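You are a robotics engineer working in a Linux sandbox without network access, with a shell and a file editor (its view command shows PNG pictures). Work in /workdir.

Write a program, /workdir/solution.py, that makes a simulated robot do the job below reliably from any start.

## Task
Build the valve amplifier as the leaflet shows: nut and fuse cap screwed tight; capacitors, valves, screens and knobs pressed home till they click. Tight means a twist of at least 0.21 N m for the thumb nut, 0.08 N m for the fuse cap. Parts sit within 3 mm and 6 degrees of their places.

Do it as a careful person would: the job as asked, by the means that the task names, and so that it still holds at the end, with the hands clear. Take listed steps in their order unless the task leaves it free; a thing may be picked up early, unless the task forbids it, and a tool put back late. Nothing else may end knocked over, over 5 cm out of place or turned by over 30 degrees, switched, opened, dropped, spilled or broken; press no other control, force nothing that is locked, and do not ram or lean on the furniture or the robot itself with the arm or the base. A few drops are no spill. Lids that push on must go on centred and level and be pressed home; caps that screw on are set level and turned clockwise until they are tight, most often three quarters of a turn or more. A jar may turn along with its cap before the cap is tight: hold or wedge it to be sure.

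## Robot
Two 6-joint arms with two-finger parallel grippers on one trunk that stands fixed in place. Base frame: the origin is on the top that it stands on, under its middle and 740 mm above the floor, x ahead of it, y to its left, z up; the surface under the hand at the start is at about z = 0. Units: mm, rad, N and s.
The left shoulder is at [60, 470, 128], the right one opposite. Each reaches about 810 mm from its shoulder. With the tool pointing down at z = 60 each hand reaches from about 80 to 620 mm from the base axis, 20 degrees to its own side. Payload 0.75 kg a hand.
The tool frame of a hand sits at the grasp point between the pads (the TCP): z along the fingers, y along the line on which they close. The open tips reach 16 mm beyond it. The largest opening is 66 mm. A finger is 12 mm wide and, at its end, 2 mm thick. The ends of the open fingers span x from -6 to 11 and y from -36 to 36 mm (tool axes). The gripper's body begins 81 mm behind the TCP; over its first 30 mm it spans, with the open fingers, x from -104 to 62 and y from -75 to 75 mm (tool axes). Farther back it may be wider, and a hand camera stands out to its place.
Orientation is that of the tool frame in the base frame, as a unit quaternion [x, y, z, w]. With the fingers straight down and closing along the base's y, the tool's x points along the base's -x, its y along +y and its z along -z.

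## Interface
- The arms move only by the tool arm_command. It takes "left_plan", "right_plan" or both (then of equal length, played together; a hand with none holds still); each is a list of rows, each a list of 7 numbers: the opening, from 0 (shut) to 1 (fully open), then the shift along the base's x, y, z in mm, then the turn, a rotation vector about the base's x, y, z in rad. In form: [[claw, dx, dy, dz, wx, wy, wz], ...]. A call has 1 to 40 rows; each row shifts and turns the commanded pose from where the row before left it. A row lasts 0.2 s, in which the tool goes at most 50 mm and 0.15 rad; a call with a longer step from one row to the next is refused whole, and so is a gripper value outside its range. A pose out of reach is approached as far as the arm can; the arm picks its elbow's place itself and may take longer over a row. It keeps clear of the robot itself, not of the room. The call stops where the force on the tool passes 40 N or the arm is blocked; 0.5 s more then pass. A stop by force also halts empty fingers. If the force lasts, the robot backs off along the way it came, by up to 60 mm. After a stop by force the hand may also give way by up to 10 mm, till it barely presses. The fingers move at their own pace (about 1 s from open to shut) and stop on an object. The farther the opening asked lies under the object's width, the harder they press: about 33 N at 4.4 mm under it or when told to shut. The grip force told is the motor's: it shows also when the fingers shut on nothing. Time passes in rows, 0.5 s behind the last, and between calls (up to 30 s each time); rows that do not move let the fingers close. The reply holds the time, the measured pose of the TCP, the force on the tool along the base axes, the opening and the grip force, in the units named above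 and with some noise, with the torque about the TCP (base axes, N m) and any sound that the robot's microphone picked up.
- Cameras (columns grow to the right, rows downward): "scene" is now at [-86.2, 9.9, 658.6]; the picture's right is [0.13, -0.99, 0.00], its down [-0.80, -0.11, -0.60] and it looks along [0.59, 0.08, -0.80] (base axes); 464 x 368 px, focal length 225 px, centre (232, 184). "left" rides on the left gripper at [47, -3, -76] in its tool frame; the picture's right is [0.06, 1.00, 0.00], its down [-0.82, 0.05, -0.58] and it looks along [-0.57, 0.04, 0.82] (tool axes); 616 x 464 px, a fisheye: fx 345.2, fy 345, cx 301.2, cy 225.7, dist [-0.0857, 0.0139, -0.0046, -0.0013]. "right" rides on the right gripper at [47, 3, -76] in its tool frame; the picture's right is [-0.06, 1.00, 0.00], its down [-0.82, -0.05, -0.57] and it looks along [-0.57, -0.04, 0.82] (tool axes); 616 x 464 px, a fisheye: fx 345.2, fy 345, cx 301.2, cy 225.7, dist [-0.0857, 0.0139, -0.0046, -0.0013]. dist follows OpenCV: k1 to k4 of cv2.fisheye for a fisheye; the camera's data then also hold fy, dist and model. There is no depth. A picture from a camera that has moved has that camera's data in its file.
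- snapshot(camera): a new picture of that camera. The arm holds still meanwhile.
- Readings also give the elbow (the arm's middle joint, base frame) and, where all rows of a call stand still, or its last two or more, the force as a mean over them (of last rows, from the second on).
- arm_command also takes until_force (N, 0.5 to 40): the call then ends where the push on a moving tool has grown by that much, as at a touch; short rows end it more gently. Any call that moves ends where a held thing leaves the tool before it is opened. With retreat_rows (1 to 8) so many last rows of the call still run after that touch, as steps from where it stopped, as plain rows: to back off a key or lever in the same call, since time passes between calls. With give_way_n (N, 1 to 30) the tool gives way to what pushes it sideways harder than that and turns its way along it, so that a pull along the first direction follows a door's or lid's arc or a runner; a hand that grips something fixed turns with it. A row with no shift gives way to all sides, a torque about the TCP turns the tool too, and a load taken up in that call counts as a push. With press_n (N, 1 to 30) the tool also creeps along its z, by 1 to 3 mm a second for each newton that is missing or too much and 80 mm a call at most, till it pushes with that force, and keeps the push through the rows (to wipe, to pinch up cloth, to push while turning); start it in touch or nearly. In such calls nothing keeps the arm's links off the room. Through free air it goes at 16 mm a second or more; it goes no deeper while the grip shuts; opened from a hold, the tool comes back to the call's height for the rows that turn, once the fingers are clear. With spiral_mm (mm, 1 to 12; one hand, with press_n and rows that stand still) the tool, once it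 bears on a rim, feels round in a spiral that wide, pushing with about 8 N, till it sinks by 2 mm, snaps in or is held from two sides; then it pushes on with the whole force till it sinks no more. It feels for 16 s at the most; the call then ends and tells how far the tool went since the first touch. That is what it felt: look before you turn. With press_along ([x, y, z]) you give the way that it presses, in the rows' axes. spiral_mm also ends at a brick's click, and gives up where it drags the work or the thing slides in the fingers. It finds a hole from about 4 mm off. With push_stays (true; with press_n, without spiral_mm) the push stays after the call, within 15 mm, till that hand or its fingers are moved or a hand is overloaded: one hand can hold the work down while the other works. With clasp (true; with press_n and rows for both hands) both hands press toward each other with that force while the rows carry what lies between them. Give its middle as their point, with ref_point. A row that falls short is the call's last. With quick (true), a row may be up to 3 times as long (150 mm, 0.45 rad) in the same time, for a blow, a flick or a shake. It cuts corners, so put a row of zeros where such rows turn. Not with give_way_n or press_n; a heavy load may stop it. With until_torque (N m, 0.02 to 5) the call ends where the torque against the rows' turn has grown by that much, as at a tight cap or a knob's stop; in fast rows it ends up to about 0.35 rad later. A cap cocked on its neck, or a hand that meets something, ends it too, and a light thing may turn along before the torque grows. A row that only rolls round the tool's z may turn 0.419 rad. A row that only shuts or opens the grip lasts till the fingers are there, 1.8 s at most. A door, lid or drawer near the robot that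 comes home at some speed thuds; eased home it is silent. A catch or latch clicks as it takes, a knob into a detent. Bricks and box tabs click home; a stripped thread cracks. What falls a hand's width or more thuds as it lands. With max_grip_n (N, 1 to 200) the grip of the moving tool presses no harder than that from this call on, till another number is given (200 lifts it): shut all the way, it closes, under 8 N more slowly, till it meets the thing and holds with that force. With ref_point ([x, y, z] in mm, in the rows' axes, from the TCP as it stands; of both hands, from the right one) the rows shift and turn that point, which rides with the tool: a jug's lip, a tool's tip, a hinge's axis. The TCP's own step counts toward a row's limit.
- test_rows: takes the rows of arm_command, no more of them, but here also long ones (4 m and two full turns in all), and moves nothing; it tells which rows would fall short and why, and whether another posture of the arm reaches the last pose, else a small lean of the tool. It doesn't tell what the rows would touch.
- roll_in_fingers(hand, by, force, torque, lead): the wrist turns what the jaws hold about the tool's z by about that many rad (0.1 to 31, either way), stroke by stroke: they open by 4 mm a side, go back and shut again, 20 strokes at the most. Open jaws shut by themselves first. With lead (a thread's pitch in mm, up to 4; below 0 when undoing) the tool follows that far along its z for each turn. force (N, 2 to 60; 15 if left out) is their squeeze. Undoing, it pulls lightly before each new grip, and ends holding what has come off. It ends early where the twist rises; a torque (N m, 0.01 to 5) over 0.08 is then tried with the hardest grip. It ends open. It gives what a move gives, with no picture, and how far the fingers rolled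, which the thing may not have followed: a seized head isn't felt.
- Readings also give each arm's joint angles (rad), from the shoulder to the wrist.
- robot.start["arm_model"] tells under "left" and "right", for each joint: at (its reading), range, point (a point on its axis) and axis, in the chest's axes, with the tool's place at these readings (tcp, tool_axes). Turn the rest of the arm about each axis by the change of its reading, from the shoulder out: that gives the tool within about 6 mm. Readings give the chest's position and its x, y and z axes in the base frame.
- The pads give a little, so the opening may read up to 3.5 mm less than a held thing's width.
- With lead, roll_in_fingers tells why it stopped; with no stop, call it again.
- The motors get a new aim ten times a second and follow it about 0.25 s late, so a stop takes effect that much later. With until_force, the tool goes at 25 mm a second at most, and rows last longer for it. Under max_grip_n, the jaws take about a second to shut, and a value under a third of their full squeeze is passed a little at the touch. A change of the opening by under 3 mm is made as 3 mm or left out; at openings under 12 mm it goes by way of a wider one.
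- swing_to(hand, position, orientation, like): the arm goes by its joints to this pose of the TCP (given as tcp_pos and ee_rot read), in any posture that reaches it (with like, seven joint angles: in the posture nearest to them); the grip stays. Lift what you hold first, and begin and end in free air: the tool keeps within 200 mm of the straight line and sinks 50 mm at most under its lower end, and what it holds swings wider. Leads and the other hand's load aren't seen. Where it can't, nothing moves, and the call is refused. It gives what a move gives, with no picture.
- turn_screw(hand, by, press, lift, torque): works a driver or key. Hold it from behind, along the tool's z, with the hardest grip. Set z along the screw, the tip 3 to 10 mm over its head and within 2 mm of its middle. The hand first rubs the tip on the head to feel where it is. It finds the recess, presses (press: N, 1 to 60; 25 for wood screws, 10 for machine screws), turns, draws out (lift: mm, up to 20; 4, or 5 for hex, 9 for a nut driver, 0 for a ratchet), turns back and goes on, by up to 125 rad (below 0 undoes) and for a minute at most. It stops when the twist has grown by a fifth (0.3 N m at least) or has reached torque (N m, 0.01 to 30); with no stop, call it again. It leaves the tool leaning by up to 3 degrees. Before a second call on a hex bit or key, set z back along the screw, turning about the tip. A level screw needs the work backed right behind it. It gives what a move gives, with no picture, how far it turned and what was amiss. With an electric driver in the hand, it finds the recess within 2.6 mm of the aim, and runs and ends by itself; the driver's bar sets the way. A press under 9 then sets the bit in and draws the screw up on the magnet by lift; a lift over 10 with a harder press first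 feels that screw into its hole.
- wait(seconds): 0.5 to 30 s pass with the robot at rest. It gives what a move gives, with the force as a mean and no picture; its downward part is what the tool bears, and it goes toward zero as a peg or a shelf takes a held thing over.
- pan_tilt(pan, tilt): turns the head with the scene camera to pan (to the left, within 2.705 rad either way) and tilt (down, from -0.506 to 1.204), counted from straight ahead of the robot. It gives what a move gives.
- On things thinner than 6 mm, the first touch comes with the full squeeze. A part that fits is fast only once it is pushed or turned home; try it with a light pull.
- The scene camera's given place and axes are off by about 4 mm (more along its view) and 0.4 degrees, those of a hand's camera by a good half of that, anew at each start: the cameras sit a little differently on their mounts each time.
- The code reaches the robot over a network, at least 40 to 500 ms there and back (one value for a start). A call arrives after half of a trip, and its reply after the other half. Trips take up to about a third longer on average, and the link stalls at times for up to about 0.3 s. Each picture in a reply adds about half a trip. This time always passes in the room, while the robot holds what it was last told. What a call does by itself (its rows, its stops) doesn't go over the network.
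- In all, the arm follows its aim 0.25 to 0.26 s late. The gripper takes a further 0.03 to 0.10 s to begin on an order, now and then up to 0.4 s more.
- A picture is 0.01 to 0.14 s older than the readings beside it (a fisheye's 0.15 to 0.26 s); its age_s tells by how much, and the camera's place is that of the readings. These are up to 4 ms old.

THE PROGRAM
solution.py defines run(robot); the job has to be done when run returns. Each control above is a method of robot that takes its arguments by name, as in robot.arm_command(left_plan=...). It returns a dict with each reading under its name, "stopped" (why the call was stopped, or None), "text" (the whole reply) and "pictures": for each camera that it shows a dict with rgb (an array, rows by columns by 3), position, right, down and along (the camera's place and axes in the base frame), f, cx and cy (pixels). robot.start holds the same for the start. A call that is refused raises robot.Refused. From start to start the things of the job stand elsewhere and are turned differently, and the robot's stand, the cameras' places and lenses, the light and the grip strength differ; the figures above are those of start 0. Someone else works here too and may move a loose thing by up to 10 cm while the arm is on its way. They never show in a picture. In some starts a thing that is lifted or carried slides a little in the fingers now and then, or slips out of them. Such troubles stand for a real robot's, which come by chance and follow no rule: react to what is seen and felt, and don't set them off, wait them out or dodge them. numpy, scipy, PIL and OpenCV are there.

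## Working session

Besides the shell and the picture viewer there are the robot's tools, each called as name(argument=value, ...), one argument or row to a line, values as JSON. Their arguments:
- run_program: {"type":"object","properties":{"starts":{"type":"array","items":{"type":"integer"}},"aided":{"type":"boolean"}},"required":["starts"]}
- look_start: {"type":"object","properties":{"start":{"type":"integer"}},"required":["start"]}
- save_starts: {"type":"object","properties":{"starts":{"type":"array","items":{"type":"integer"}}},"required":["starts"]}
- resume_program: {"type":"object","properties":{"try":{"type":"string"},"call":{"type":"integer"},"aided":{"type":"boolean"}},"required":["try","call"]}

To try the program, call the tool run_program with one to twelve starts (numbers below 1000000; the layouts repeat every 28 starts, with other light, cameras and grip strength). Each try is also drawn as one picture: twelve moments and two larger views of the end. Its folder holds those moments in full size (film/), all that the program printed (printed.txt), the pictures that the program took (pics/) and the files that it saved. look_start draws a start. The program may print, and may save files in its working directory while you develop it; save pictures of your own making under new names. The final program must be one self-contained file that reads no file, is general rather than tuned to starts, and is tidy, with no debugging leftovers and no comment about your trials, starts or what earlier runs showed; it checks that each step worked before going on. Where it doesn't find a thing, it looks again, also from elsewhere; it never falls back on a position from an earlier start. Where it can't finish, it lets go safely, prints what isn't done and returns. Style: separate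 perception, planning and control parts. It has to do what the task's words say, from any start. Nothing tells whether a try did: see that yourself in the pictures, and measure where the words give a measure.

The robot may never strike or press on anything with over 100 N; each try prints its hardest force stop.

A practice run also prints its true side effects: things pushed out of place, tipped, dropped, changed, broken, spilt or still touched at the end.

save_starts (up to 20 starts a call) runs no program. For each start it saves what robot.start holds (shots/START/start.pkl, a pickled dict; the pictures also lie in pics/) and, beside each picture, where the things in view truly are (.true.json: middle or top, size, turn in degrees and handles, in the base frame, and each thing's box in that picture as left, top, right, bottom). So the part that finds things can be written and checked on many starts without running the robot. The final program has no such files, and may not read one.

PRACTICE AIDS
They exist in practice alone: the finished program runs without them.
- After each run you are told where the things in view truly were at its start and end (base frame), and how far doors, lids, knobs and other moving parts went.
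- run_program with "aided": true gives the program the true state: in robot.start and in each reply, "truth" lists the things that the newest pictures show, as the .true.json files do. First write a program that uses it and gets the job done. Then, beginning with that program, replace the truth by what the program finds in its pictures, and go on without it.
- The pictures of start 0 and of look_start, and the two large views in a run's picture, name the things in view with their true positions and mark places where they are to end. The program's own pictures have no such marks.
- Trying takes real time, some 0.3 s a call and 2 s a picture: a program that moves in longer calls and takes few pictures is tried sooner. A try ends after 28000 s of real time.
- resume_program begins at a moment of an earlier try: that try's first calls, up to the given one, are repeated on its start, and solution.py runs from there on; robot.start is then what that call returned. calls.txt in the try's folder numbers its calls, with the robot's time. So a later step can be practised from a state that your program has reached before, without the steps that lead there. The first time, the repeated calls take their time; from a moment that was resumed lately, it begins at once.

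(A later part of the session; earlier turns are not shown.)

```bash
cd /workdir/dev/src; cat 50_scout.py 70_build.py
```

```text
# =====================================================================================================
# Control: looking around
# =====================================================================================================

class Scout:
    """Takes the cameras around: calibrates the arms, maps the table and keeps track of the parts."""

    NEAR, EVERYWHERE = 150, 2000

    def __init__(self, rig):
        self.rig, self.model = rig, rig.calibration
        self.room, self.spots, self.views = None, None, {}

    def find_furniture(self):
        for pan in (None, 0.0, 0.35, -0.35):
            if pan is not None:
                self.rig.call("pan_tilt", pan=pan, tilt=1.0)
            picture = self.rig.overview()
            chassis = find_chassis(picture)
            if chassis is not None:
                self.model.new_chassis_place(chassis)
                leaflet = find_leaflet(picture, chassis)
                room = self.room = self.rig.room = Room(self.model, leaflet, find_wall(picture, leaflet) - 8)
                spots = room.cells[::4, ::4].reshape(-1, 3) + UP * 10
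                spots = spots[room.in_work_area(spots) & (spots[:, 0] < 670) & (room.from_furniture(spots) > 12)]
                deck = np.stack(np.meshgrid(np.arange(-150, 151, 20), np.arange(-90, 91, 20), [DECK + 10]), -1)
                self.spots = np.r_[spots, carry(chassis, deck.reshape(-1, 3))]
                return
        raise Trouble("the chassis is not to be seen")

    def set_up_camera(self, hand):
        picture = Picture(self.rig.robot.start["pictures"][hand.side])
        picture.block_fingers(picture.place @ inverse(self.model.mounts[hand.side]), MAX_GAP)
        wood = self.spots[~self.room.hidden(picture.eye, self.spots) & (self.room.from_furniture(self.spots) > 25)]
        hand.balance = white_balance(picture, wood)
        self.views[hand.side] = ViewPlanner(self.room, hand.side, picture)

    def view(self, hand, index):
        """A picture from one of the planned views, or from as far towards it as the arm gets."""
        try:
            hand.travel(self.views[hand.side].postures[index], rest=3)
        except Trouble:
            hand.send(hand.still(3))
        return hand.look()

    def sight_chassis(self, picture, rough):
        """Adds what the picture tells of the chassis to the calibration; tells whether it was made out."""
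        side, joints, _ = picture.taken
        camera = inverse(self.model.chassis) @ picture.place
        if rough:
            camera = search_chassis(picture, camera)
        camera, information, share = track_chassis(picture, camera, picture.blocked, [], np.array([10] * 3 + [0.1] * 3))
        if share > 0.6:
            self.model.add(side, joints, camera, information)
        return share > 0.6

    def survey_with(self, hand, unseen):
        """Calibrates one arm on the chassis, then looks at the unseen spots of its side. Returns the pictures."""
        side, views = hand.side, self.views[hand.side]
        cover, pictures, sighted = views.coverage(self.spots), [], 0
        while sighted < 6:
            index = views.for_calibration(hand.posture)
            if index is None or len(pictures) > 14:
                raise Trouble(f"the {side} hand's camera does not make out the chassis")
            pictures.append(self.view(hand, index))
            sighted += self.sight_chassis(pictures[-1], sighted < 3)
            unseen &= ~cover[index] | (sighted < 3)
        own = (self.spots[:, 1] > self.model.chassis[1, 3] - 40) | (side == "right")
        for _ in range(10):
            index = views.for_table(cover[:, unseen & own], hand.posture)
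            if index is None:
                break
            pictures.append(self.view(hand, index))
            self.sight_chassis(pictures[-1], False)
            unseen &= ~cover[index]
        hand.park()
        self.model.mounts[side] = camera_seat(pictures, self.model.mounts[side])
        for _ in range(3):
            self.model.refit()
        return pictures

    def survey(self):
        for hand in self.rig.hands.values():
            hand.correct(hand.parking, 200, 0)
        self.find_furniture()
        unseen, pictures = (self.spots[:, 0] > 30) & (self.spots[:, 2] < DECK), []
        for hand in self.rig.hands.values():
            self.set_up_camera(hand)
            pictures += self.survey_with(hand, unseen)
        for picture in pictures:
            self.rig.place(picture)
        self.book(take_stock(pictures, self.room, KIT), pictures)

    def book(self, parts, pictures):
        self.room.parts += parts
        for picture in pictures:
            self.room.bare |= bare_cells(picture, self.room.cells)
        self.room.update_clutter()

    def search(self, kind, near, radius):
        """Looks at the table around a place anew and books a part of this kind that shows there, however it lies."""
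        spots = self.spots[np.linalg.norm((self.spots - near)[:, :2], axis=1) < radius]
        unseen, pictures = np.ones(len(spots), bool), []
        for side in sorted(SIDES, key=lambda side: np.linalg.norm(self.model.arms[side].shoulder - near)):
            hand, views = self.rig.hands[side], self.views[side]
            hand.claw = 1.0
            views.refresh()
            cover = views.coverage(spots)
            for _ in range(10):
                index = views.for_table(cover[:, unseen], hand.posture)
                if index is None:
                    break
                pictures.append(self.view(self.rig.use(side), index))
                unseen &= ~cover[index]
        if kind is FUSE and not self.room.loose(EMPTY_STAND):
            kind = FUSE_STAND
        found = take_stock(pictures, self.room, {kind: 1}, self.room.parts, any_state=kind is not FUSE_STAND)
        note('search', kind.name, radius, [(f.middle, f.state, round(f.fit, 2)) for f in found])
        self.book(found, pictures)

    def inspect(self, part, move):
        """Looks at a part from close by, if need be from several sides, and books it as it is seen."""
        hand, eyes, found = self.rig.use(move.side), [], False
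        hand.claw = 1.0
        while len(eyes) < 2 + found:
            tool = lookout(self.room, hand.side, part, move.take.tool, eyes)
            if tool is None:
                raise Trouble(f"the {hand.side} hand gets no view of the {part.kind.name}")
            hand.travel(hand.arm.solve(tool), rest=3)
            picture = hand.look()
            eyes.append(picture.eye)
            seen = seen_close(picture, part)
            note('look', part.kind.name, seen.state, 'fit', float(seen.fit), 'view', seen.view, 'way', float(part.way_round), float(seen.way_round), 'moved', seen.middle - part.middle, 'turn', math.degrees(math.acos(np.clip(seen.axis @ part.axis, -1, 1))))
            if seen.fit > 0.17:
                self.room.parts[self.room.parts.index(part)] = seen
                part, found = seen, True
                if part.state != LYING or part.way_round > 0.35:
                    break
        if not found:
            self.room.parts.remove(part)
            self.search(payload(part).kind, part.middle, self.NEAR)
            raise Trouble(f"the {part.kind.name} is not where it was")
        return part

    def chassis_seen(self, picture, held, doubt):
        """The chassis frame as a hand's camera sees it past the part in the fingers, or None.

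        The chassis may have slid on the table by about so many mm.
        """
        side, joints, _ = picture.taken
        guess = inverse(self.model.chassis) @ picture.place
        parts = (*self.room.parts, *self.room.seated, held)
        blocked = picture.behind([row for part in parts for row in part.cylinders()])
        covered, spread = ["BOLT"] * bool(self.room.filled), np.array([2.0] * 3 + [0.008] * 3)
        for slid in (False, True):
            start = slide_chassis(picture, guess, doubt) if slid else guess
            camera, information, share = track_chassis(picture, start, blocked, covered, spread)
            note('track', float(share), 'shift', (picture.place @ inverse(camera) @ inverse(self.model.chassis) @ np.r_[held.foot, 1])[:3] - held.foot)
            if share > (0.45 if slid else 0.6):
                self.model.new_chassis_place(picture.place @ inverse(camera))
                self.model.add(side, joints, camera, information)
                self.rig.place(picture)
                return picture.place @ inverse(camera)
        return None

    def find_chassis_again(self, hand, kind, held):
        """Looks for the chassis from further off, with a part held in the fingers."""
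        views = self.views[hand.side]
        views.refresh(hand.load)
        for doubt in (16, 45, 45):
            index = views.for_calibration(hand.posture)
            if index is not None:
                picture = self.view(hand, index)
                if self.chassis_seen(picture, Part.at(kind, hand.tool @ held), doubt) is not None:
                    return
        raise Trouble("the chassis is not where it was")


# =====================================================================================================
# The job
# =====================================================================================================

class Builder:
    """Works through the leaflet's steps, in their order."""

    MOST_CARRIES, MOST_TROUBLES, SPARE_FITTINGS = 14, 6, 3

    def __init__(self, robot):
        self.rig = Rig(robot)
        self.scout = Scout(self.rig)

    def choose(self, seat, near, shunned):
        """A part for a seat, with its next carry: one that stands loose in a seat, or else the nearest in reach."""
        room = self.rig.room
        if not room.loose(seat.kind):
            self.scout.search(seat.kind, near, Scout.EVERYWHERE)
        loose = sorted(room.loose(seat.kind), key=lambda part: np.linalg.norm(part.middle - near))
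        for part in [part for part in loose if part.seat] or loose:
            move = MovePlanner(room, part, seat, shunned).plan()
            if move:
                return part, move
        room.parts = [part for part in room.parts if part.seat or part not in loose]
        raise Trouble(f"no {seat.kind.name} is to be seen where a hand gets at it")

    def confirm(self, part, move, seat, shunned):
        """The part as seen from close by with the hand that is to take it, and the carry planned anew for that."""
        for _ in range(3):
            side, part = move.side, self.scout.inspect(part, move)
            move = MovePlanner(self.rig.room, part, seat, shunned, side).plan()
            if move is None:
                raise Trouble(f"no hand gets at the {seat.kind.name}")
            if move.side == side:
                break
        return part, move

    def do(self, seat):
        """Brings a part to a seat and tells whether it got fast there; after a trouble it tries another grip."""
        near, shunned, troubles = seat.frame(self.rig.calibration.chassis, 0)[:3, 3], [], []
        for _ in range(self.MOST_CARRIES):
            move = job = None
            try:
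                part, move = self.choose(seat, near, shunned)
                near = part.middle
                if not part.seat:
                    part, move = self.confirm(part, move, seat, shunned)
                note('plan', move.side, move.grip.slant, float(move.cost), move.take.opening - move.grip.width, part.middle, part.axis, '->', move.stop and (move.stop.middle, move.stop.state))
                job = (Carry if move.stop else Fitting)(self.scout, part, move, seat)
                job.take()
                job.deliver()
                if not move.stop:
                    return seat in self.rig.room.filled
                near = move.stop.middle
            except Trouble as trouble:
                note('TROUBLE', trouble)
                note('picture', job and job.hand.look() and 'trouble')
                troubles.append(trouble)
                if move and (job or part in self.rig.room.parts):
                    shunned.append((move.side, move.grip.slant))
                if job:
                    job.back_out()
                if len(troubles) == self.MOST_TROUBLES or (job and job.in_seat):
                    raise
        raise Trouble(f"the {seat.kind.name} does not get to its place")

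    def fill_one(self, seats):
        """Fills one of these like seats and tells which: a part that does not click in one is moved on to the next."""
        for seat in islice(cycle(seats), len(seats) + self.SPARE_FITTINGS):
            note('=====', seat.name)
            if self.do(seat):
                return seat
        raise Trouble(f"the {seats[0].kind.name} does not click home")

    def build(self):
        undone = list(STEPS)
        try:
            self.scout.survey()
            note('stock', len(self.rig.room.parts))
            while undone:
                undone.remove(self.fill_one([seat for seat in undone if seat.kind is undone[0].kind]))
            print("The amplifier is built.")
        except Trouble as trouble:
            note('GIVEN UP', trouble)
            print(f"Stopped, since {trouble}. Not done: {', '.join(seat.name for seat in undone)}.")
        for hand in self.rig.hands.values():
            with suppress(Trouble):
                if self.rig.room:
                    hand.park()


def run(robot):
    Builder(robot).build()
```

```bash
cd /workdir/dev/src; cat 30_room.py 32_moves.py
```

```text
# =====================================================================================================
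# Planning: clearance, paths and views
# =====================================================================================================

FINGER_BALLS = np.array([(x, y, z, r) for xs, y, z, r in (
    ((-4.5, 7.5), 1.3, 14.5, 1.5), ((-3.5, 7.5), 2.6, 8.0, 2.6), ((-3.0, 7.5), 4.3, 0.0, 4.0),
    ((-5.0, 8.0), 6.8, -10.0, 6.0), ((-7.0, 8.0), 10.5, -24.0, 8.5), ((-10.0, 9.0), 15.0, -40.0, 12.0),
    ((-15.0, 15.0), 18.0, -60.0, 15.0)) for x in xs])
BODY_BALLS = np.array([(x, y, -91.0, 19.0) for x in (-14, 9) for y in (-60, -30, 0, 30, 60)]
                      + [(50, 0, -83, 13), (33, 0, -86, 10), (-86, -10, -117, 26), (-86, 10, -117, 26),
                         (-50, 0, -120, 22), (-5, 0, -125, 35), (-5, 0, -170, 40), (0, 0, -205, 42)])
NO_BALLS = np.zeros((0, 4))


def hand_balls(gap, load=NO_BALLS):
    """Balls (centre, radius) in the tool frame that fill the hand and what it holds."""
    finger = FINGER_BALLS + [0, gap / 2, 0, 0]
    return np.r_[finger, finger * [1, -1, 1, 1], BODY_BALLS, load]


def ball_centres(tools, balls):
    return balls[:, :3] @ np.swapaxes(tools[..., :3, :3], -1, -2) + tools[..., None, :3, 3]


def corner_distance(sideways, lengthways):
    """The signed distance from a prism, given those from its outline and from its ends."""
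    outside = np.sqrt(np.maximum(sideways, 0) ** 2 + np.maximum(lengthways, 0) ** 2)
    return outside + np.minimum(np.maximum(sideways, lengthways), 0)


class Room:
    """What the arms have to keep clear of."""

    CELL = 5.0
    CORNER = np.array([-100.0, -900.0])
    CLUTTER_HEIGHT = 95.0
    TABLE_FRONT, TABLE_BACK = -35.0, 720.0

    def __init__(self, calibration, leaflet, wall):
        self.calibration, self.leaflet, self.wall = calibration, leaflet, wall
        self.parts, self.filled = [], []
        steps = np.meshgrid(np.arange(180), np.arange(380), [0], indexing="ij")
        self.cells = np.stack(steps, -1)[:, :, 0] * self.CELL + np.r_[self.CORNER, 0]
        self.bare = self.cells[..., 0] < self.TABLE_FRONT
        self.to_clutter = np.full(self.bare.shape, -50.0, np.float32)

    def update_clutter(self):
        """Whatever place was neither seen bare nor is taken by a known thing may hold someone else's things."""
        self.bare |= self.from_known(self.cells + 8 * UP, self.cylinders()) < 14
        clutter = cv2.morphologyEx(np.uint8(~self.bare), cv2.MORPH_OPEN, np.ones((3, 3)))
        outside, inside = (cv2.distanceTransform(mask, cv2.DIST_L2, 5) for mask in (1 - clutter, clutter))
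        self.to_clutter = (outside - inside) * np.float32(self.CELL)

    @property
    def seated(self):
        return [Part.at(seat.kind, seat.frame(self.calibration.chassis, seat.home)) for seat in self.filled]

    def loose(self, kind):
        return [part for part in self.parts if payload(part).kind is kind]

    def cylinders(self, without=None):
        """Rows of middle, axis, radius and half height for the robot's posts, the chassis's fittings and the parts."""
        fittings = ([(*BOLT, 3, BOLT_TOP), (*FUSE_HOLDER, 7, HOLDER_TOP)]
                    + [(*at, 3, SHAFT_TOP) for at in DIALS.values()]
                    + [(x, y, r + 1, RIM_TOP) for x, y, *_, r in (*VALVE_RINGS.values(), *CLIP_RINGS.values())])
        rows = [(x, y, top / 2, *UP, r, top / 2) for x, y, r, top in ROBOT_POSTS]
        rows += [(*carry(self.calibration.chassis, [x, y, top / 2]), *UP, r, top / 2) for x, y, r, top in fittings]
        rows += [row for part in (*self.parts, *self.seated) if part is not without for row in part.cylinders()]
        return np.array(rows)

    def from_furniture(self, points):
        """Distances from the chassis's box, the wall and the leaflet, which is a board on a base with a prop behind."""
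        box = np.abs(carry(inverse(self.calibration.chassis), points)) - [*DECK_HALF, DECK]
        x, y, z = np.moveaxis(carry(inverse(self.leaflet), points), -1, 0)
        before = z * math.sin(LEAFLET_LEAN) - x * math.cos(LEAFLET_LEAN)
        over = z - LEAFLET_SIZE[1] * math.cos(LEAFLET_LEAN)
        beside, wedge = np.abs(y) - LEAFLET_SIZE[0] / 2, np.maximum(before, over)
        return np.min([corner_distance(corner_distance(box[..., 0], box[..., 1]), box[..., 2]),
                       corner_distance(beside, np.maximum(wedge, np.minimum(-before - 12, z - 8))),
                       corner_distance(beside + 35, wedge), self.wall - points[..., 0]], 0)

    def from_clutter(self, points):
        sideways = sample(self.to_clutter, ((points[..., :2] - self.CORNER) / self.CELL)[..., ::-1], -50)
        return corner_distance(sideways, points[..., 2] - self.CLUTTER_HEIGHT)

    def from_known(self, points, cylinders):
        if points.size > 30000:
            halves = np.array_split(points.reshape(-1, 3), 2)
            return np.concatenate([self.from_known(half, cylinders) for half in halves]).reshape(points.shape[:-1])
        flat, cylinders = points.reshape(-1, 3).astype(np.float32), cylinders.astype(np.float32)
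        middles, axes = cylinders[:, :3], cylinders[:, 3:6]
        along = flat @ axes.T - (middles * axes).sum(1)
        squared = (flat ** 2).sum(1)[:, None] - 2 * flat @ middles.T + (middles ** 2).sum(1) - along ** 2
        near = corner_distance(np.sqrt(np.maximum(squared, 0)) - cylinders[:, 6], np.abs(along) - cylinders[:, 7])
        return np.minimum(near.min(1), self.from_furniture(flat)).reshape(points.shape[:-1])

    def distances(self, points, cylinders):
        """How far points lie from the nearest thing that stands on the table."""
        return np.minimum(self.from_known(points, cylinders), self.from_clutter(points))

    def clearances(self, tools, balls, cylinders):
        """For each tool pose and each ball, its clearance from things and its height over the table."""
        centres = ball_centres(tools, balls)
        return self.distances(centres, cylinders) - balls[:, 3], centres[..., 2] - balls[:, 3]

    def least_clearance(self, tools, balls, cylinders):
        return np.minimum(*self.clearances(tools, balls, cylinders)).min(-1)

    def in_work_area(self, points):
        """Which points lie over the part of the table where this job's things can be."""
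        return (off_robot(points) & (points[..., 0] > self.TABLE_FRONT + 5) & (points[..., 0] < self.TABLE_BACK)
                & (self.from_furniture(points) > 0) & (np.abs(carry(inverse(self.leaflet), points)[..., 1]) < 570))

    def hidden(self, eye, points):
        """Which points the chassis or the leaflet hide from an eye."""
        steps = (eye - points)[..., None, :] * np.array([0.03, 0.07, 0.12, 0.2, 0.3, 0.45, 0.6, 0.8])[:, None]
        return (self.from_furniture(points[..., None, :] + steps) < 0).any(-1)


def travel_time(start, end):
    """Roughly how many seconds a move between two postures takes."""
    change = np.abs(end - start)
    return np.maximum(2.0 * change[..., :3].max(-1), 1.4 * change[..., 3:].max(-1))


def transit(room, arm, start, end, balls, margin):
    """Postures that lead from one to another, with the arm raised no more than needed to keep clear on the way."""
    share = np.linspace(0, 1, 5 + int(6 * travel_time(start, end)))
    cylinders, best = room.cylinders(), None
    for lift, ramp in [(0.0, 1)] + [(lift, ramp) for lift in (0.08, 0.16, 0.25, 0.35, 0.5, 0.7) for ramp in (0.3, 0.1)]:
        hump = np.sin(np.clip(np.minimum(share, 1 - share) / ramp, 0, 1) * math.pi / 2)
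        progress = np.clip(1.2 * share - 0.1, 0, 1) if ramp == 0.1 else share
        path = start + progress[:, None] * (end - start) + hump[:, None] * lift * np.array([0, -1, 0.3, 0, 0.4, 0])
        path = np.clip(path, np.minimum(arm.LOW + 0.1, np.minimum(start, end)),
                       np.maximum(arm.HIGH - 0.1, np.maximum(start, end)))
        tools = np.array([arm.forward(q) for q in path])
        clear = room.least_clearance(tools, balls, cylinders)
        from_ends = [np.linalg.norm(tools[:, :3, 3] - tools[i, :3, 3], axis=1) for i in (0, -1)]
        wanted = np.minimum(margin, np.minimum(clear[0] + 0.2 * from_ends[0], clear[-1] + 0.2 * from_ends[1]) - 2)
        lack = (wanted - clear).max()
        if best is None or lack < best[0] - 1:
            best = lack, path
        if lack <= 0:
            break
    return best[1][1:]


class ViewPlanner:
    """Picks the hand-camera views that tell most about the arms' errors or about the unseen table."""

    def __init__(self, room, side, template):
        self.room, self.side, self.template = room, side, template
        arm, mount = room.calibration.arms[side], room.calibration.mount(side)
        random = np.random.default_rng(0)
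        tools = np.array([pose(rotation(heading(towards) * lean) @ hand_turn(out * arm.sign + math.pi + spin),
                               arm.shoulder * [1, 1, 0] + heading(out * arm.sign) * far + UP * height)
                          for out, far, height, spin, towards, lean in random.uniform(
                              [-1.55, 170, 160, -2.2, 0, 0], [0.5, 640, 250, 2.2, 2 * math.pi, 0.85], (3500, 6))])
        x, y, z = carry(inverse(room.leaflet), tools[:, :3, 3]).T
        self.tools = tools[(arm.ease(tools) > 0) & (np.abs(y) < 560) & (x < z * math.tan(LEAFLET_LEAN) - 110)]
        self.postures, self.cameras = arm.solve(self.tools), self.tools @ mount
        self.unused = np.ones(len(self.tools), bool)
        self.refresh()

    def refresh(self, load=NO_BALLS):
        self.clear = self.room.least_clearance(self.tools, hand_balls(MAX_GAP, load), self.room.cylinders())

    def sight(self, points, farthest):
        """Which views see which points from near and steeply enough."""
        rows = []
        for cameras in np.array_split(self.cameras, 20):
            rays = points - cameras[:, None, :3, 3]
            distance = np.linalg.norm(rays, axis=-1)
            free = sample(self.template.margin, self.template.pixels(rays @ cameras[:, :3, :3]), 1) == 0
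            rows.append(free & (distance < farthest) & (rays[..., 2] < -0.55 * distance))
        return np.concatenate(rows)

    def choose(self, gains, now, least_clear):
        value = np.where(self.unused & (self.clear > least_clear), gains / (4 + travel_time(now, self.postures)), -1)
        index = value.argmax()
        self.unused[index] = False
        return index if value[index] > 0 else None

    def for_calibration(self, now):
        model = self.room.calibration
        rings = MARKS.points[MARKS.kinds != MARKS.BORDER][::12]
        share = self.sight(carry(model.chassis, np.r_[rings, MARKS.points[MARKS.owners == "edge"][::5]]), 520).mean(1)
        if sum(sighting[0] == self.side for sighting in model.sightings) < 2:
            return self.choose(share ** 4 * (share > 0.2), now, 55)
        gains = np.zeros(len(share))
        for i in np.flatnonzero(share > min(0.4, 0.6 * share.max())):
            gains[i] = model.worth(self.side, self.postures[i]) ** 2
        return self.choose(gains, now, 35)

    def for_table(self, cover, now):
        gains = cover.sum(1)
        return self.choose(gains * (gains >= 6), now, 35)

    def coverage(self, points):
        """Which views show which points of the table well."""
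        sight = self.sight(points, 400)
        views, spots = np.nonzero(sight & (self.room.from_furniture(points) < 90))
        sight[views, spots] = ~self.room.hidden(self.cameras[views, :3, 3], points[spots])
        return sight


def lookouts_around_origin():
    """Tool poses, leaning every way, whose camera has the origin in free view between or behind the open fingers."""
    leans = [np.zeros(3)] + [heading(k * math.pi / 4) * lean for lean in (0.3, 0.55) for k in range(8)]
    turns = [rotation(lean) @ hand_turn(k * math.pi / 12) for lean in leans for k in range(24)]
    spots = ((-15, 0, 95), (-45, 0, 90), (-75, 0, 75), (-20, 0, 140))
    return np.array([pose(turn, -turn @ spot) for turn in turns for spot in spots])


LOOKOUTS = lookouts_around_origin()


def lookout(room, side, part, stance, tried):
    """A tool pose near the stance for a close look at a part, from another side than the tried eyes, or None.

    A lying capacitor or screen has to show an end, which tells its way round; any other part is looked at from above.
    """
    arm, tools = room.calibration.arms[side], shifted(LOOKOUTS, part.middle)
    tools = tools[arm.ease(tools) > 0]
    if not len(tools):
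        return None
    eyes = (tools @ room.calibration.mount(side))[:, :3, 3]
    sights, distances = unit(eyes - part.middle), np.linalg.norm(eyes - part.middle, axis=1)
    costs = travel_time(arm.solve(stance), arm.solve(tools)) + 0.03 * np.maximum(distances - 200, 0)
    if part.state == LYING and part.kind in TUBES:
        facing = np.abs(sights @ part.axis)
        costs += 20 * np.maximum(0.64 - facing, 0) + 10 * np.maximum(0.7 - sights[:, 2], 0)
    else:
        costs += 15 * np.maximum(0.9 - sights[:, 2], 0)
    for eye in tried:
        costs += 15 * np.maximum(0.5 - np.linalg.norm(sights - unit(eye - part.middle), axis=1), 0)
    best = np.argsort(costs)[:400]
    clear = room.least_clearance(tools[best], hand_balls(MAX_GAP), room.cylinders())
    ends = part.foot + np.array([[0], [part.kind.height]]) * part.axis
    rays = ends[:, None] + (eyes[best, None, None] - ends[:, None]) * np.linspace(0.08, 0.7, 9)[:, None]
    in_view = room.from_known(rays, room.cylinders(without=part)).min((1, 2))
    costs = costs[best] + 0.3 * np.maximum(28 - clear, 0) + 0.4 * np.clip(6 - in_view, 0, 12)
    costs = np.where(clear > 12, costs, np.inf)
    return tools[best[costs.argmin()]] if np.isfinite(costs.min()) else None


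# =====================================================================================================
# Planning: grips, and the way of a part to its seat
# =====================================================================================================

# For each kind: the width that the fingers meet, the height of their tips from above, and the height of a slanted grip.
HOLDS = {TRANSFORMER: (58, 6, 15), DISC: (21.6, 4.8, 8), NUT: (28, 3.5, 7), FUSE: (6.3, 20, 25), FUSE_CAP: (22, 9, 15),
         CAPACITOR: (30, 20, 28), SCREEN: (29, 25, 31), GREEN_VALVE: (20, 19, 30), RED_VALVE: (26, 29, 38),
         BLACK_VALVE: (31, 40, 47), RED_KNOB: (23, 7, 11), BLUE_KNOB: (23, 7, 11), YELLOW_KNOB: (23, 7, 11)}
UPRIGHT_SLANTS, REACHING_SLANTS = (0, 10, -10, 20, -20, 28, -28), (35, 42)
RAISING_SLANTS = (36, 43, 50, -48, -55, -61)
RELAYING_SLANTS = (75, -75, 90, -90, 105, -105, 116, -116, 128, -128, 142, -142)
FLANGE_SLANTS, TOPPLING_TILT = (124, -135, 150, -150, 180), math.radians(73)
SPINS = np.array([pose(rotation(UP * angle)) for angle in np.arange(48) * math.pi / 24])


class Grip:
    """How a part sits in the fingers: they close across its axis, and slant by so many degrees from it."""

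    def __init__(self, kind, slant):
        self.kind, self.slant = kind, slant
        self.width, tips, height = HOLDS[kind]
        turn = hand_turn(0, math.radians(slant))
        place = -turn @ (PAD * [kind not in (NUT, FUSE_CAP), 1, 1])
        corners = place + TIP * turn[:, 2] + TIP_EDGES[:, None] * turn[:, 0]
        if slant in UPRIGHT_SLANTS + REACHING_SLANTS:
            place[2] += tips - corners[:, 2].min()
        elif kind is DISC and abs(slant) > 90:
            self.width = 2 * kind.radius
            place[2] += kind.height - 2 - corners[:, 2].max()
        else:
            beyond = max((np.sign(slant) * corners[:, 0]).max() - kind.radius + 2.5, 0)
            place += [-np.sign(slant) * beyond, 0, height]
        self.tool = pose(turn, place)

    @property
    def load(self):
        """Balls in the tool frame that fill the part."""
        kind = self.kind
        heights = np.linspace(0.3 * min(kind.radius, kind.height), kind.height - 0.3 * min(kind.radius, kind.height), 4)
        if kind.height > 1.5 * kind.radius:
            centres, radius = heights[:, None] * UP, kind.radius
        else:
            radius = kind.height / 2 + 1
            centres = (kind.radius - radius + 2) * SPINS[::6, :3, 0] + UP * kind.height / 2
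        return np.c_[carry(inverse(self.tool), centres), np.full(len(centres), radius)]


def lowest_tip(tool):
    """The height of the lowest corner of the fingertips."""
    return tool[2, 3] + TIP * tool[2, 2] + (TIP_EDGES * tool[2, 0]).min()


def payload(part):
    """What the fingers take of a find."""
    return Part(FUSE, part.foot + UP * FUSE_IN_STAND, UP) if part.kind is FUSE_STAND else part


def aligned(tool, held, foot, axis):
    """The pose near that of the tool which puts the part held in it on this foot and axis."""
    frame = tool @ held
    return nudged(frame, np.r_[foot - frame[:3, 3], turn_between(frame[:3, 2], axis)]) @ inverse(held)


def free_roll(room, arm, tool):
    """The angles of the last joint between which the hand can roll from this pose: back first, then forth."""
    angles = np.arange(-60, 61) * 0.1
    tools = tool @ np.array([pose(rotation(UP * angle)) for angle in angles])
    spin = arm.solve(tool)[5] - arm.sign * angles
    free = (room.least_clearance(tools, BODY_BALLS, room.cylinders()) > 10) & (np.abs(spin) < 2.75)
    return spin[60 - np.argmin(np.r_[free[59::-1], False])], spin[60 + np.argmin(np.r_[free[61:], False])]


@dataclass
class Stance:
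    """Where a hand stands to take or leave a part, and how far it opens there."""

    tool: np.ndarray
    opening: float


@dataclass
class Move:
    """One carry of a part, to its seat or to a stop on the table."""

    side: str
    grip: Grip
    take: Stance
    leave: Stance
    stop: Part
    cost: float


class MovePlanner:
    """Finds the safest chain of carries from a part's place to its seat, with stops to change the grip or the hand."""

    HOVER, STOP_COST = 50.0, 14.0

    def __init__(self, room, part, seat, shunned, favoured=None):
        """Grips (side, slant) that have failed are shunned; the hand that has just looked at the part is favoured."""
        self.room, self.seat, self.shunned, self.favoured = room, seat, shunned, favoured
        self.part = payload(part)
        self.fitting_slants = (0,) if seat.way == SCREW else UPRIGHT_SLANTS + REACHING_SLANTS * (seat.kind is FUSE)
        self.cylinders = room.cylinders(without=part)

    def finger_costs(self, tools, grip):
        """For each tool pose, the cost and size of the opening that best keeps the fingers off the neighbours."""
        openings, costs = np.minimum(grip.width + np.array([16, 10, 6]), MAX_GAP), []
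        for opening, extra in zip(openings, (0, 1, 3)):
            things, table = self.room.clearances(tools, hand_balls(opening)[:2 * len(FINGER_BALLS)], self.cylinders)
            near, low = things.min(-1), table.min(-1)
            cost = extra + 0.5 * np.maximum(4 - near, 0) ** 2 + 6 * np.maximum(1 - low, 0)
            costs.append(np.where((near > -3) & (low > -2.2), cost, np.inf))
        return np.min(costs, 0), openings[np.argmin(costs, 0)]

    def view_costs(self, tools):
        """Costs for the hand's camera looking out over the chassis's edge and not across its deck."""
        seen = carry(inverse(self.room.calibration.chassis), tools[:, :3, 3] - 90 * tools[:, :3, 0])
        return np.clip((np.abs(seen[:, :2]) - DECK_HALF).max(1) / 12, 0, 4)

    def rate(self, arm, grip, frames, rise, in_the_open=False, at_seat=False):
        """For each frame of the part, the cost of the best stance, its tool pose and its opening."""
        tools = frames[:, None] @ SPINS[::4 if in_the_open else 1] @ grip.tool
        roll = np.abs(tools[..., 2, 1])
        usable = (tools[..., 2, 2] < (-0.55 if grip.slant > 0 else -0.45)) & (roll < (0.01 if in_the_open else 0.51))
        ease = np.full(usable.shape, -1.0)
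        ease[usable] = np.minimum(arm.ease(tools[usable]), arm.ease(shifted(tools[usable], UP * rise)) + 0.05)
        usable = ease > (0 if in_the_open else -0.1)
        costs, openings = np.full(usable.shape, np.inf), np.full(usable.shape, min(grip.width + 24, MAX_GAP), float)
        if usable.any():
            q, chosen, ease, roll = arm.solve(tools[usable]), tools[usable], ease[usable], roll[usable]
            centres, radii = ball_centres(chosen, BODY_BALLS), BODY_BALLS[:, 3]
            raised = centres + UP * rise * np.array([0.5, 1.0])[:, None, None, None]
            body = np.minimum(self.room.least_clearance(chosen, BODY_BALLS, self.cylinders),
                              (self.room.from_furniture(raised) - radii).min((0, 2)))
            from_shoulder = (np.linalg.norm((centres - arm.shoulder)[..., :2], axis=-1) - radii).min(-1)
            cramped = 0.04 * np.maximum(22 - body, 0) ** 2 + 12 * np.maximum(7 - body, 0)
            costs[usable] = (np.where(body > 1, cramped, np.inf) + 0.02 * np.maximum(136 - from_shoulder, 0) ** 2
                             + 25 * np.maximum(0.25 - ease, 0) + 300 * np.maximum(-ease, 0) + 40 * roll ** 2 + 5 * roll
                             + np.abs(q) @ [0, 0, 0, 0.5, 0, 0.4] + 4 * np.maximum(0.8 - q[:, 4], 0))
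            if not in_the_open:
                extra, openings[usable] = self.finger_costs(chosen, grip)
                costs[usable] += extra + at_seat * self.view_costs(chosen)
        best = np.arange(len(frames)), costs.argmin(1)
        return costs[best], tools[best], openings[best]

    def stops(self, count, tilt=0.0):
        """Poses of the part, with its axis so far from upright, at free places of the table, and a cost for each.

        The best lie near its way, with room around them, and not near the table's edge.
        """
        spots = self.room.cells[::8, ::8].reshape(-1, 3)
        from_edge = spots[:, 0] - self.room.TABLE_FRONT
        usable = self.room.in_work_area(spots) & (from_edge > 50)
        spots, exposed = spots[usable], np.maximum(145 - from_edge[usable], 0)
        kind, sine, cosine = self.part.kind, math.sin(tilt), math.cos(tilt)
        free = self.room.distances(spots + UP * 10, self.cylinders) - max(kind.radius, sine * kind.height / 2)
        target = self.seat.frame(self.room.calibration.chassis, 0)[:3, 3]
        detour = np.linalg.norm(spots - self.part.middle, axis=1) + np.linalg.norm(spots - target, axis=1)
        order = np.argsort(detour + 6 * np.maximum(60 - free, 0))
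        order = order[free[order] > 22][:count]
        extras = 0.004 * detour[order] + 0.1 * np.maximum(50 - free[order], 0) + 0.08 * exposed[order]
        axes = sine * SPINS[::6 if sine > 0.1 else len(SPINS), :3, 0] + cosine * UP
        middles = spots[order] + UP * (sine * kind.radius + abs(cosine) * kind.height / 2)
        return ([Part(kind, middle - axis * kind.height / 2, axis) for middle in middles for axis in axes],
                np.repeat(extras, len(axes)))

    def search(self, slants, stops, extras):
        """The first carry of the cheapest chain over these stops, or None."""
        start, end = self.part.frame, self.seat.frame(self.room.calibration.chassis, self.seat.home)
        between = np.array([stop.frame for stop in stops]).reshape(-1, 4, 4)
        holds, rated = [(side, Grip(self.part.kind, slant)) for side in SIDES for slant in slants], []
        for side, grip in holds:
            arm = self.room.calibration.arms[side]
            here = self.rate(arm, grip, start[None], self.HOVER + 15 * bool(self.part.seat))
            there = self.rate(arm, grip, end[None], self.seat.clear - self.seat.home + 15, at_seat=True)
            here[0][0] += 12 * self.shunned.count((side, grip.slant)) + 4 * (self.favoured not in (side, None))
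            there[0][0] += 0.004 * grip.slant ** 2 + 0.25 * abs(grip.slant)
            if grip.slant not in self.fitting_slants:
                there[0][0] = np.inf
            rated.append([np.concatenate(v) for v in zip(here, there, self.rate(arm, grip, between, self.HOVER, True))])
        costs = np.array([cost for cost, _, _ in rated])
        to_go = np.r_[np.inf, 0.0, np.full(len(stops), np.inf)]
        topples = [stop.topples for stop in stops]
        for _ in range(3):
            onward = (costs + to_go).min(1)
            to_go[2:] = np.where(topples, 0, (costs[:, 2:] + onward[:, None]).min(0)) + self.STOP_COST + extras
        if self.part.astray:
            to_go[1] = np.inf
        totals = costs[:, :1] + costs + to_go
        hold, node = np.unravel_index(totals.argmin(), totals.shape)
        if not np.isfinite(totals[hold, node]):
            return None
        take, leave = (Stance(rated[hold][1][i], rated[hold][2][i]) for i in (0, node))
        return Move(*holds[hold], take, leave, stops[node - 2] if node > 1 else None, totals[hold, node])

    def plan(self):
        """The next carry, or None if no hand gets at the part.

        A disc that lies on its back is taken by its flange, tipped past its edge and left to fall on its face.
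        """
        if self.part.kind is DISC and self.part.axis[2] < 0:
            (tipped, a), (flat, b) = self.stops(30, TOPPLING_TILT), self.stops(40, math.pi)
            return self.search(FLANGE_SLANTS, tipped + flat, np.r_[a, b])
        best = self.search(self.fitting_slants, [], np.zeros(0))
        if (best is None or best.cost > 1.5 * self.STOP_COST) and self.part.kind is not FUSE:
            best = self.search(UPRIGHT_SLANTS + RAISING_SLANTS, *self.stops(90))
        if best is None or best.cost > 3.5 * self.STOP_COST:
            (standing, a), (lying, b) = self.stops(40), self.stops(25, math.pi / 2)
            wider = self.search(UPRIGHT_SLANTS + RAISING_SLANTS + RELAYING_SLANTS, standing + lying, np.r_[a, b])
            best = min(filter(None, (best, wider)), key=lambda move: move.cost, default=None)
        return best

    def refuge(self, move):
        """A free place on the table where the part can be left with the grip of this carry, and the stance there."""
        if move.stop and self.part.astray:
            return move.stop, move.leave
        stops, extras = self.stops(90)
        frames = np.array([stop.frame for stop in stops]).reshape(-1, 4, 4)
        costs, tools, openings = self.rate(self.room.calibration.arms[move.side], move.grip, frames, self.HOVER, True)
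        if not np.isfinite(costs).any():
            return self.part, move.take
        best = (costs + extras).argmin()
        return stops[best], Stance(tools[best], openings[best])
```

```bash
cd /workdir/dev/src; sed -n 1,135p 60_handling.py; cat ../dbg.py; cat ../dbg_plain.py
```

```text
# =====================================================================================================
# Control: handling one part
# =====================================================================================================

class Carry:
    """One hand's work on a part that is meant for a seat: it takes the part and leaves it at a stop on the table."""

    def __init__(self, scout, source, move, seat):
        self.scout, self.room, self.rig = scout, scout.room, scout.rig
        self.source, self.move, self.seat, self.kind = source, move, seat, seat.kind
        self.hand = self.rig.use(move.side)
        self.grasp = self.held = None
        self.in_seat = self.rig.latched = False

    @property
    def part(self):
        return Part.at(self.kind, self.hand.tool @ self.held)

    @property
    def gripped(self):
        return -4.5 < self.hand.gap - self.move.grip.width < 2.5

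    def check_grip(self):
        note('gap', self.hand.gap, 'of', self.move.grip.width)
        if not self.gripped:
            raise Trouble(f"the {self.kind.name} is not in the fingers")

    def reach_down(self):
        """Lowers the open fingers on either side of the part."""
        hand, stance = self.hand, self.move.take.tool
        above = shifted(stance, UP * (self.source.top + 9 - lowest_tip(stance)))
        hand.claw = self.move.take.opening / MAX_GAP
        hand.come_over(above, 20)
        for _ in range(2):
            hand.settle(above, 1.8, 4)
            met = hand.correct(shifted(stance, UP * 6), until_force=20) or hand.correct(stance, 30)
            miss = step_between(hand.tool, stance)
            note('at', bool(met), miss[:3], hand.force)
            if not met and (np.hypot(*miss[:2]) > 1.8 or miss[2] < -1.5):
                met = hand.correct(stance, 30)
                note('at', bool(met), step_between(hand.tool, stance)[:3], hand.force)
            if not met and step_between(hand.tool, stance)[2] > -8:
                return
            hand.go(above)
        raise Trouble(f"the fingers do not get down beside the {self.kind.name}")

    def take(self):
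        hand = self.hand
        self.reach_down()
        hand.shut()
        if self.gripped or self.source.seat:
            self.room.parts.remove(self.source)
        self.check_grip()
        held = inverse(hand.tool) @ payload(self.source).frame
        squaring = turn_between(held[:3, 2], unit(held[:3, 2] * [1, 0, 1]))
        self.grasp = self.held = nudged(held, np.r_[0, -held[1, 3], 0, squaring])
        note('taken', held[:3, 3], held[:3, 2] * 57.3, held=self.held, kind=self.kind.name)
        hand.load = self.move.grip.load
        if self.source.kind is FUSE_STAND:
            self.room.parts.append(Part(EMPTY_STAND, self.source.foot, UP))
            hand.rise(22, 20.0)
        elif self.source.seat:
            hand.rise(self.source.seat.clear - self.source.seat.home + 8, 25.0)
        hand.rise(45)
        self.check_grip()

    def let_go(self, opening):
        height = 45 if self.held is None else self.part.top + 28 - lowest_tip(self.hand.tool)
        self.hand.load, self.held = NO_BALLS, None
        self.hand.open_to(opening)
        self.hand.rise(height)

    def set_down(self, stop, stance):
        hand = self.hand
        goal = aligned(stance.tool, self.held, payload(stop).foot, stop.axis)
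        hand.come_over(shifted(goal, UP * 25), 20)
        self.check_grip()
        hand.settle(shifted(goal, UP * 14), 1 if self.kind is FUSE else 4, 4)
        for _ in range(3):
            hand.touch_down(hand.tool[2, 3] - goal[2, 3] + 22)
            note('touch', 'z off', hand.tool[2, 3] - goal[2, 3], hand.force)
            if hand.tool[2, 3] - goal[2, 3] < 4.5:
                break
        self.check_grip()
        left = Part(stop.kind, np.r_[self.part.foot[:2], stop.foot[2]], stop.axis, way_round=1.0)
        self.room.parts.append(left.at_rest())
        self.let_go(stance.opening)

    def deliver(self):
        self.set_down(self.move.stop, self.move.leave)

    def back_out(self):
        """After a trouble: puts back what is still in the fingers, gets the hand clear and looks for what was lost."""
        if self.held is not None and self.gripped and not self.in_seat:
            with suppress(Trouble):
                self.hand.rise(30)
                if self.source.seat or self.source.astray or self.source.kind is FUSE_STAND:
                    self.set_down(*MovePlanner(self.room, self.source, self.seat, []).refuge(self.move))
                else:
                    self.set_down(self.source, self.move.take)
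                return
        lost, place = self.held is not None and not self.in_seat, self.hand.tool[:3, 3]
        self.let_go(self.move.leave.opening if self.in_seat else self.move.take.opening)
        if lost:
            self.scout.search(self.kind, place, Scout.NEAR)


class Fitting(Carry):
    """A carry that ends with the part made fast in its seat."""

    PECK_ROUNDS = [[np.zeros(2)] * 2 + [radius * heading(math.radians(first + 120 * k))[:2] for k in range(3)]
                   for radius, first in ((1.0, 30), (1.0, 90), (1.8, 0))]
    TIP_MIDDLE, DEEPER = np.array([3.5, 0.0, TIP]), np.array([0.4, 0.0, -3.0])

    def __init__(self, scout, source, move, seat):
        super().__init__(scout, source, move, seat)
        self.chassis, self.aside = self.room.calibration.chassis, np.zeros(2)

    @property
    def offset(self):
        """How far the part's foot is beside its seat, in the chassis's axes, and its height."""
        return carry(inverse(self.seat.frame(self.chassis, 0)), self.part.foot)

    @property
    def depth(self):
        """How far the part's foot is below the entry of its seat."""
        return self.seat.entry - self.offset[2]

    @property
    def centred(self):
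        """Whether the fingers hold the part by its full width and have not strayed from its seat."""
        return -3 < self.hand.gap - self.move.grip.width < 1 and np.hypot(*self.offset[:2]) < 4.5

import pickle, time, traceback, random, resource
FUSE_SHARE,DROP_SHARE,DROPS=0.3,0.5,2
LOG=[];_call=Rig.call;_look=Hand.look;_build=Builder.build;STATE={};RIG=[]
QUIET=('_tcp_pos','_ee_rot','_ft_force','_moment','_finger_gap','_grasp_force','_joint angles','_elbow','chest ','head pan','joints allow','mean force','stops so far')
def VARIANT(name,options):
    v=random.SystemRandom().choice(options);note('variant',name,v);return v
def save():
    rig=RIG[0];room=rig.room
    pickle.dump(dict(log=LOG,cal=rig.calibration.__dict__|{'arms':None},leaflet=room.leaflet if room else None,wall=room.wall if room else 2000,bare=room.bare if room else None),open('log.pkl','wb'))
def note(*a,**k):
    STATE.update(k)
    if a[0]=='=====': STATE['step']=a[1];save()
    if a[0]=='picture':
        if a[1]: LOG[-1]['tag']=a[1]+' '+STATE.get('step','')
        return
    if a[0] in('look','track'): LOG[-1]['tag']=a[0]+' '+STATE.get('step','')
    t=[e['o']['t'] for e in LOG[-5:] if 't' in e['o']]
    open('notes.txt','a').write('[%d %.0fs] '%(len(LOG),t[-1] if t else 0)+' '.join(str(x) if not isinstance(x,float) else '%.2f'%x for x in a).replace('array','')+'\n')
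    if a[0] in('GIVEN UP','CRASH'): print(*a)
def call(self,control,**a):
    r=_call(self,control,**a)
    if r.get('t',0)>4200: raise RuntimeError('too long')
    a={k:np.array(v,np.float32) if 'plan' in k else v for k,v in a.items()}
    extra=' | '.join(l for l in r['text'].split('\n') if l.strip() and not any(k in l for k in QUIET) and not l.startswith('t:') and not l.startswith('truth'))
    LOG.append(dict(kind=control,args=a,o={k:v for k,v in r.items() if k not in('pictures','text','truth') and 'chest' not in k and 'elbow' not in k},tool={h:x.tool for h,x in self.hands.items()},text=extra if control!='snapshot' else '',tag='',chassis=self.calibration.chassis if self.calibration.chassis_places else None,state=dict(STATE)))
    if control!='snapshot' and (extra or r['stopped']): note('   ',(extra or r['stopped'])[:150])
    if control=='snapshot':
        LOG[-1]['data']={k:v for k,v in r['pictures'][a['camera']].items() if k!='rgb'}
        if 'truth' in r: LOG[-1]['truth']=[(t['name'],t['centre'],t.get('tilt'),t.get('foot_top_z')) for t in r['truth']]
        if self.room: LOG[-1].update(parts=[(p.kind.name,p.foot,p.axis) for p in self.room.parts],filled=[s.name for s in self.room.filled])
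    return r
def look(self):
    p=_look(self);LOG[-1].update(place=p.place,side=self.side,gap=self.gap,joints=self.joints,mount=self.model.mount(self.side),balance=self.balance);return p
def build(self):
    RIG.append(self.rig)
    try: _build(self)
    except Exception: print(traceback.format_exc());note('CRASH')
    note('END','cpu',time.process_time(),'MB',resource.getrusage(resource.RUSAGE_SELF).ru_maxrss//1024);save()
Rig.call=call;Hand.look=look;Builder.build=build
np.set_printoptions(precision=1,suppress=True,linewidth=170)
# ---- exercises of the recovery paths, for practice only
RND=random.SystemRandom();TEST=dict(fuse=RND.random()<FUSE_SHARE,drops=sorted(RND.sample(range(6,27),DROPS)) if RND.random()<DROP_SHARE else [],takes=0,armed=None)
_fill=Builder.fill_one;_insert=Fitting.insert;_take=Carry.take;_send=Hand.send
def fill_one(self,seats):
    try: return _fill(self,seats)
    except Trouble as t:
        note('GIVEN UP',seats[0].name,t);return seats[0]
def insert(self):
    if self.kind is FUSE and TEST['fuse']:
        TEST['fuse']=False;self.hover();note('EXERCISE fuse');raise Trouble('exercise')
    _insert(self)
def take(self):
    TEST['takes']+=1;TEST['armed']=None;_take(self)
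    if TEST['takes'] in TEST['drops']: TEST['armed']=(RND.choice([0,RND.random()]),self.move.grip.width)
def send(self,rows,**o):
    if TEST['armed']:
        (share,width),TEST['armed']=TEST['armed'],None;n=int(share*len(rows)*.8)
        if n: _send(self,rows[:n],**o)
        note('EXERCISE drop',self.tool[:3,3]);self.open_to(width+7);self.shut();raise Trouble('exercise: slipped')
    return _send(self,rows,**o)
Builder.fill_one=fill_one;Fitting.insert=insert;Carry.take=take;Hand.send=send
import pickle, time, traceback, random, resource
LOG=[];_call=Rig.call;_look=Hand.look;_build=Builder.build;STATE={};RIG=[]
QUIET=('_tcp_pos','_ee_rot','_ft_force','_moment','_finger_gap','_grasp_force','_joint angles','_elbow','chest ','head pan','joints allow','mean force','stops so far')
def VARIANT(name,options):
    v=random.SystemRandom().choice(options);note('variant',name,v);return v
def save():
    rig=RIG[0];room=rig.room
    pickle.dump(dict(log=LOG,cal=rig.calibration.__dict__|{'arms':None},leaflet=room.leaflet if room else None,wall=room.wall if room else 2000,bare=room.bare if room else None),open('log.pkl','wb'))
def note(*a,**k):
    STATE.update(k)
    if a[0]=='=====': STATE['step']=a[1];save()
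    if a[0]=='picture':
        if a[1]: LOG[-1]['tag']=a[1]+' '+STATE.get('step','')
        return
    if a[0] in('look','track'): LOG[-1]['tag']=a[0]+' '+STATE.get('step','')
    t=[e['o']['t'] for e in LOG[-5:] if 't' in e['o']]
    open('notes.txt','a').write('[%d %.0fs] '%(len(LOG),t[-1] if t else 0)+' '.join(str(x) if not isinstance(x,float) else '%.2f'%x for x in a).replace('array','')+'\n')
    if a[0] in('GIVEN UP','CRASH'): print(*a)
def call(self,control,**a):
    r=_call(self,control,**a)
    if r.get('t',0)>3600: raise RuntimeError('too long')
    a={k:np.array(v,np.float32) if 'plan' in k else v for k,v in a.items()}
    extra=' | '.join(l for l in r['text'].split('\n') if l.strip() and not any(k in l for k in QUIET) and not l.startswith('t:') and not l.startswith('truth'))
    LOG.append(dict(kind=control,args=a,o={k:v for k,v in r.items() if k not in('pictures','text','truth') and 'chest' not in k and 'elbow' not in k},tool={h:x.tool for h,x in self.hands.items()},text=extra if control!='snapshot' else '',tag='',chassis=self.calibration.chassis if self.calibration.chassis_places else None,state=dict(STATE)))
    if control!='snapshot' and (extra or r['stopped']): note('   ',(extra or r['stopped'])[:150])
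    if control=='snapshot':
        LOG[-1]['data']={k:v for k,v in r['pictures'][a['camera']].items() if k!='rgb'}
        if 'truth' in r: LOG[-1]['truth']=[(t['name'],t['centre'],t.get('tilt'),t.get('foot_top_z')) for t in r['truth']]
        if self.room: LOG[-1].update(parts=[(p.kind.name,p.foot,p.axis) for p in self.room.parts],filled=[s.name for s in self.room.filled])
    return r
def look(self):
    p=_look(self);LOG[-1].update(place=p.place,side=self.side,gap=self.gap,joints=self.joints,mount=self.model.mount(self.side),balance=self.balance);return p
def build(self):
    RIG.append(self.rig)
    try: _build(self)
    except Exception: print(traceback.format_exc());note('CRASH')
    note('END','cpu',time.process_time(),'MB',resource.getrusage(resource.RUSAGE_SELF).ru_maxrss//1024);save()
Rig.call=call;Hand.look=look;Builder.build=build
np.set_printoptions(precision=1,suppress=True,linewidth=170)
```

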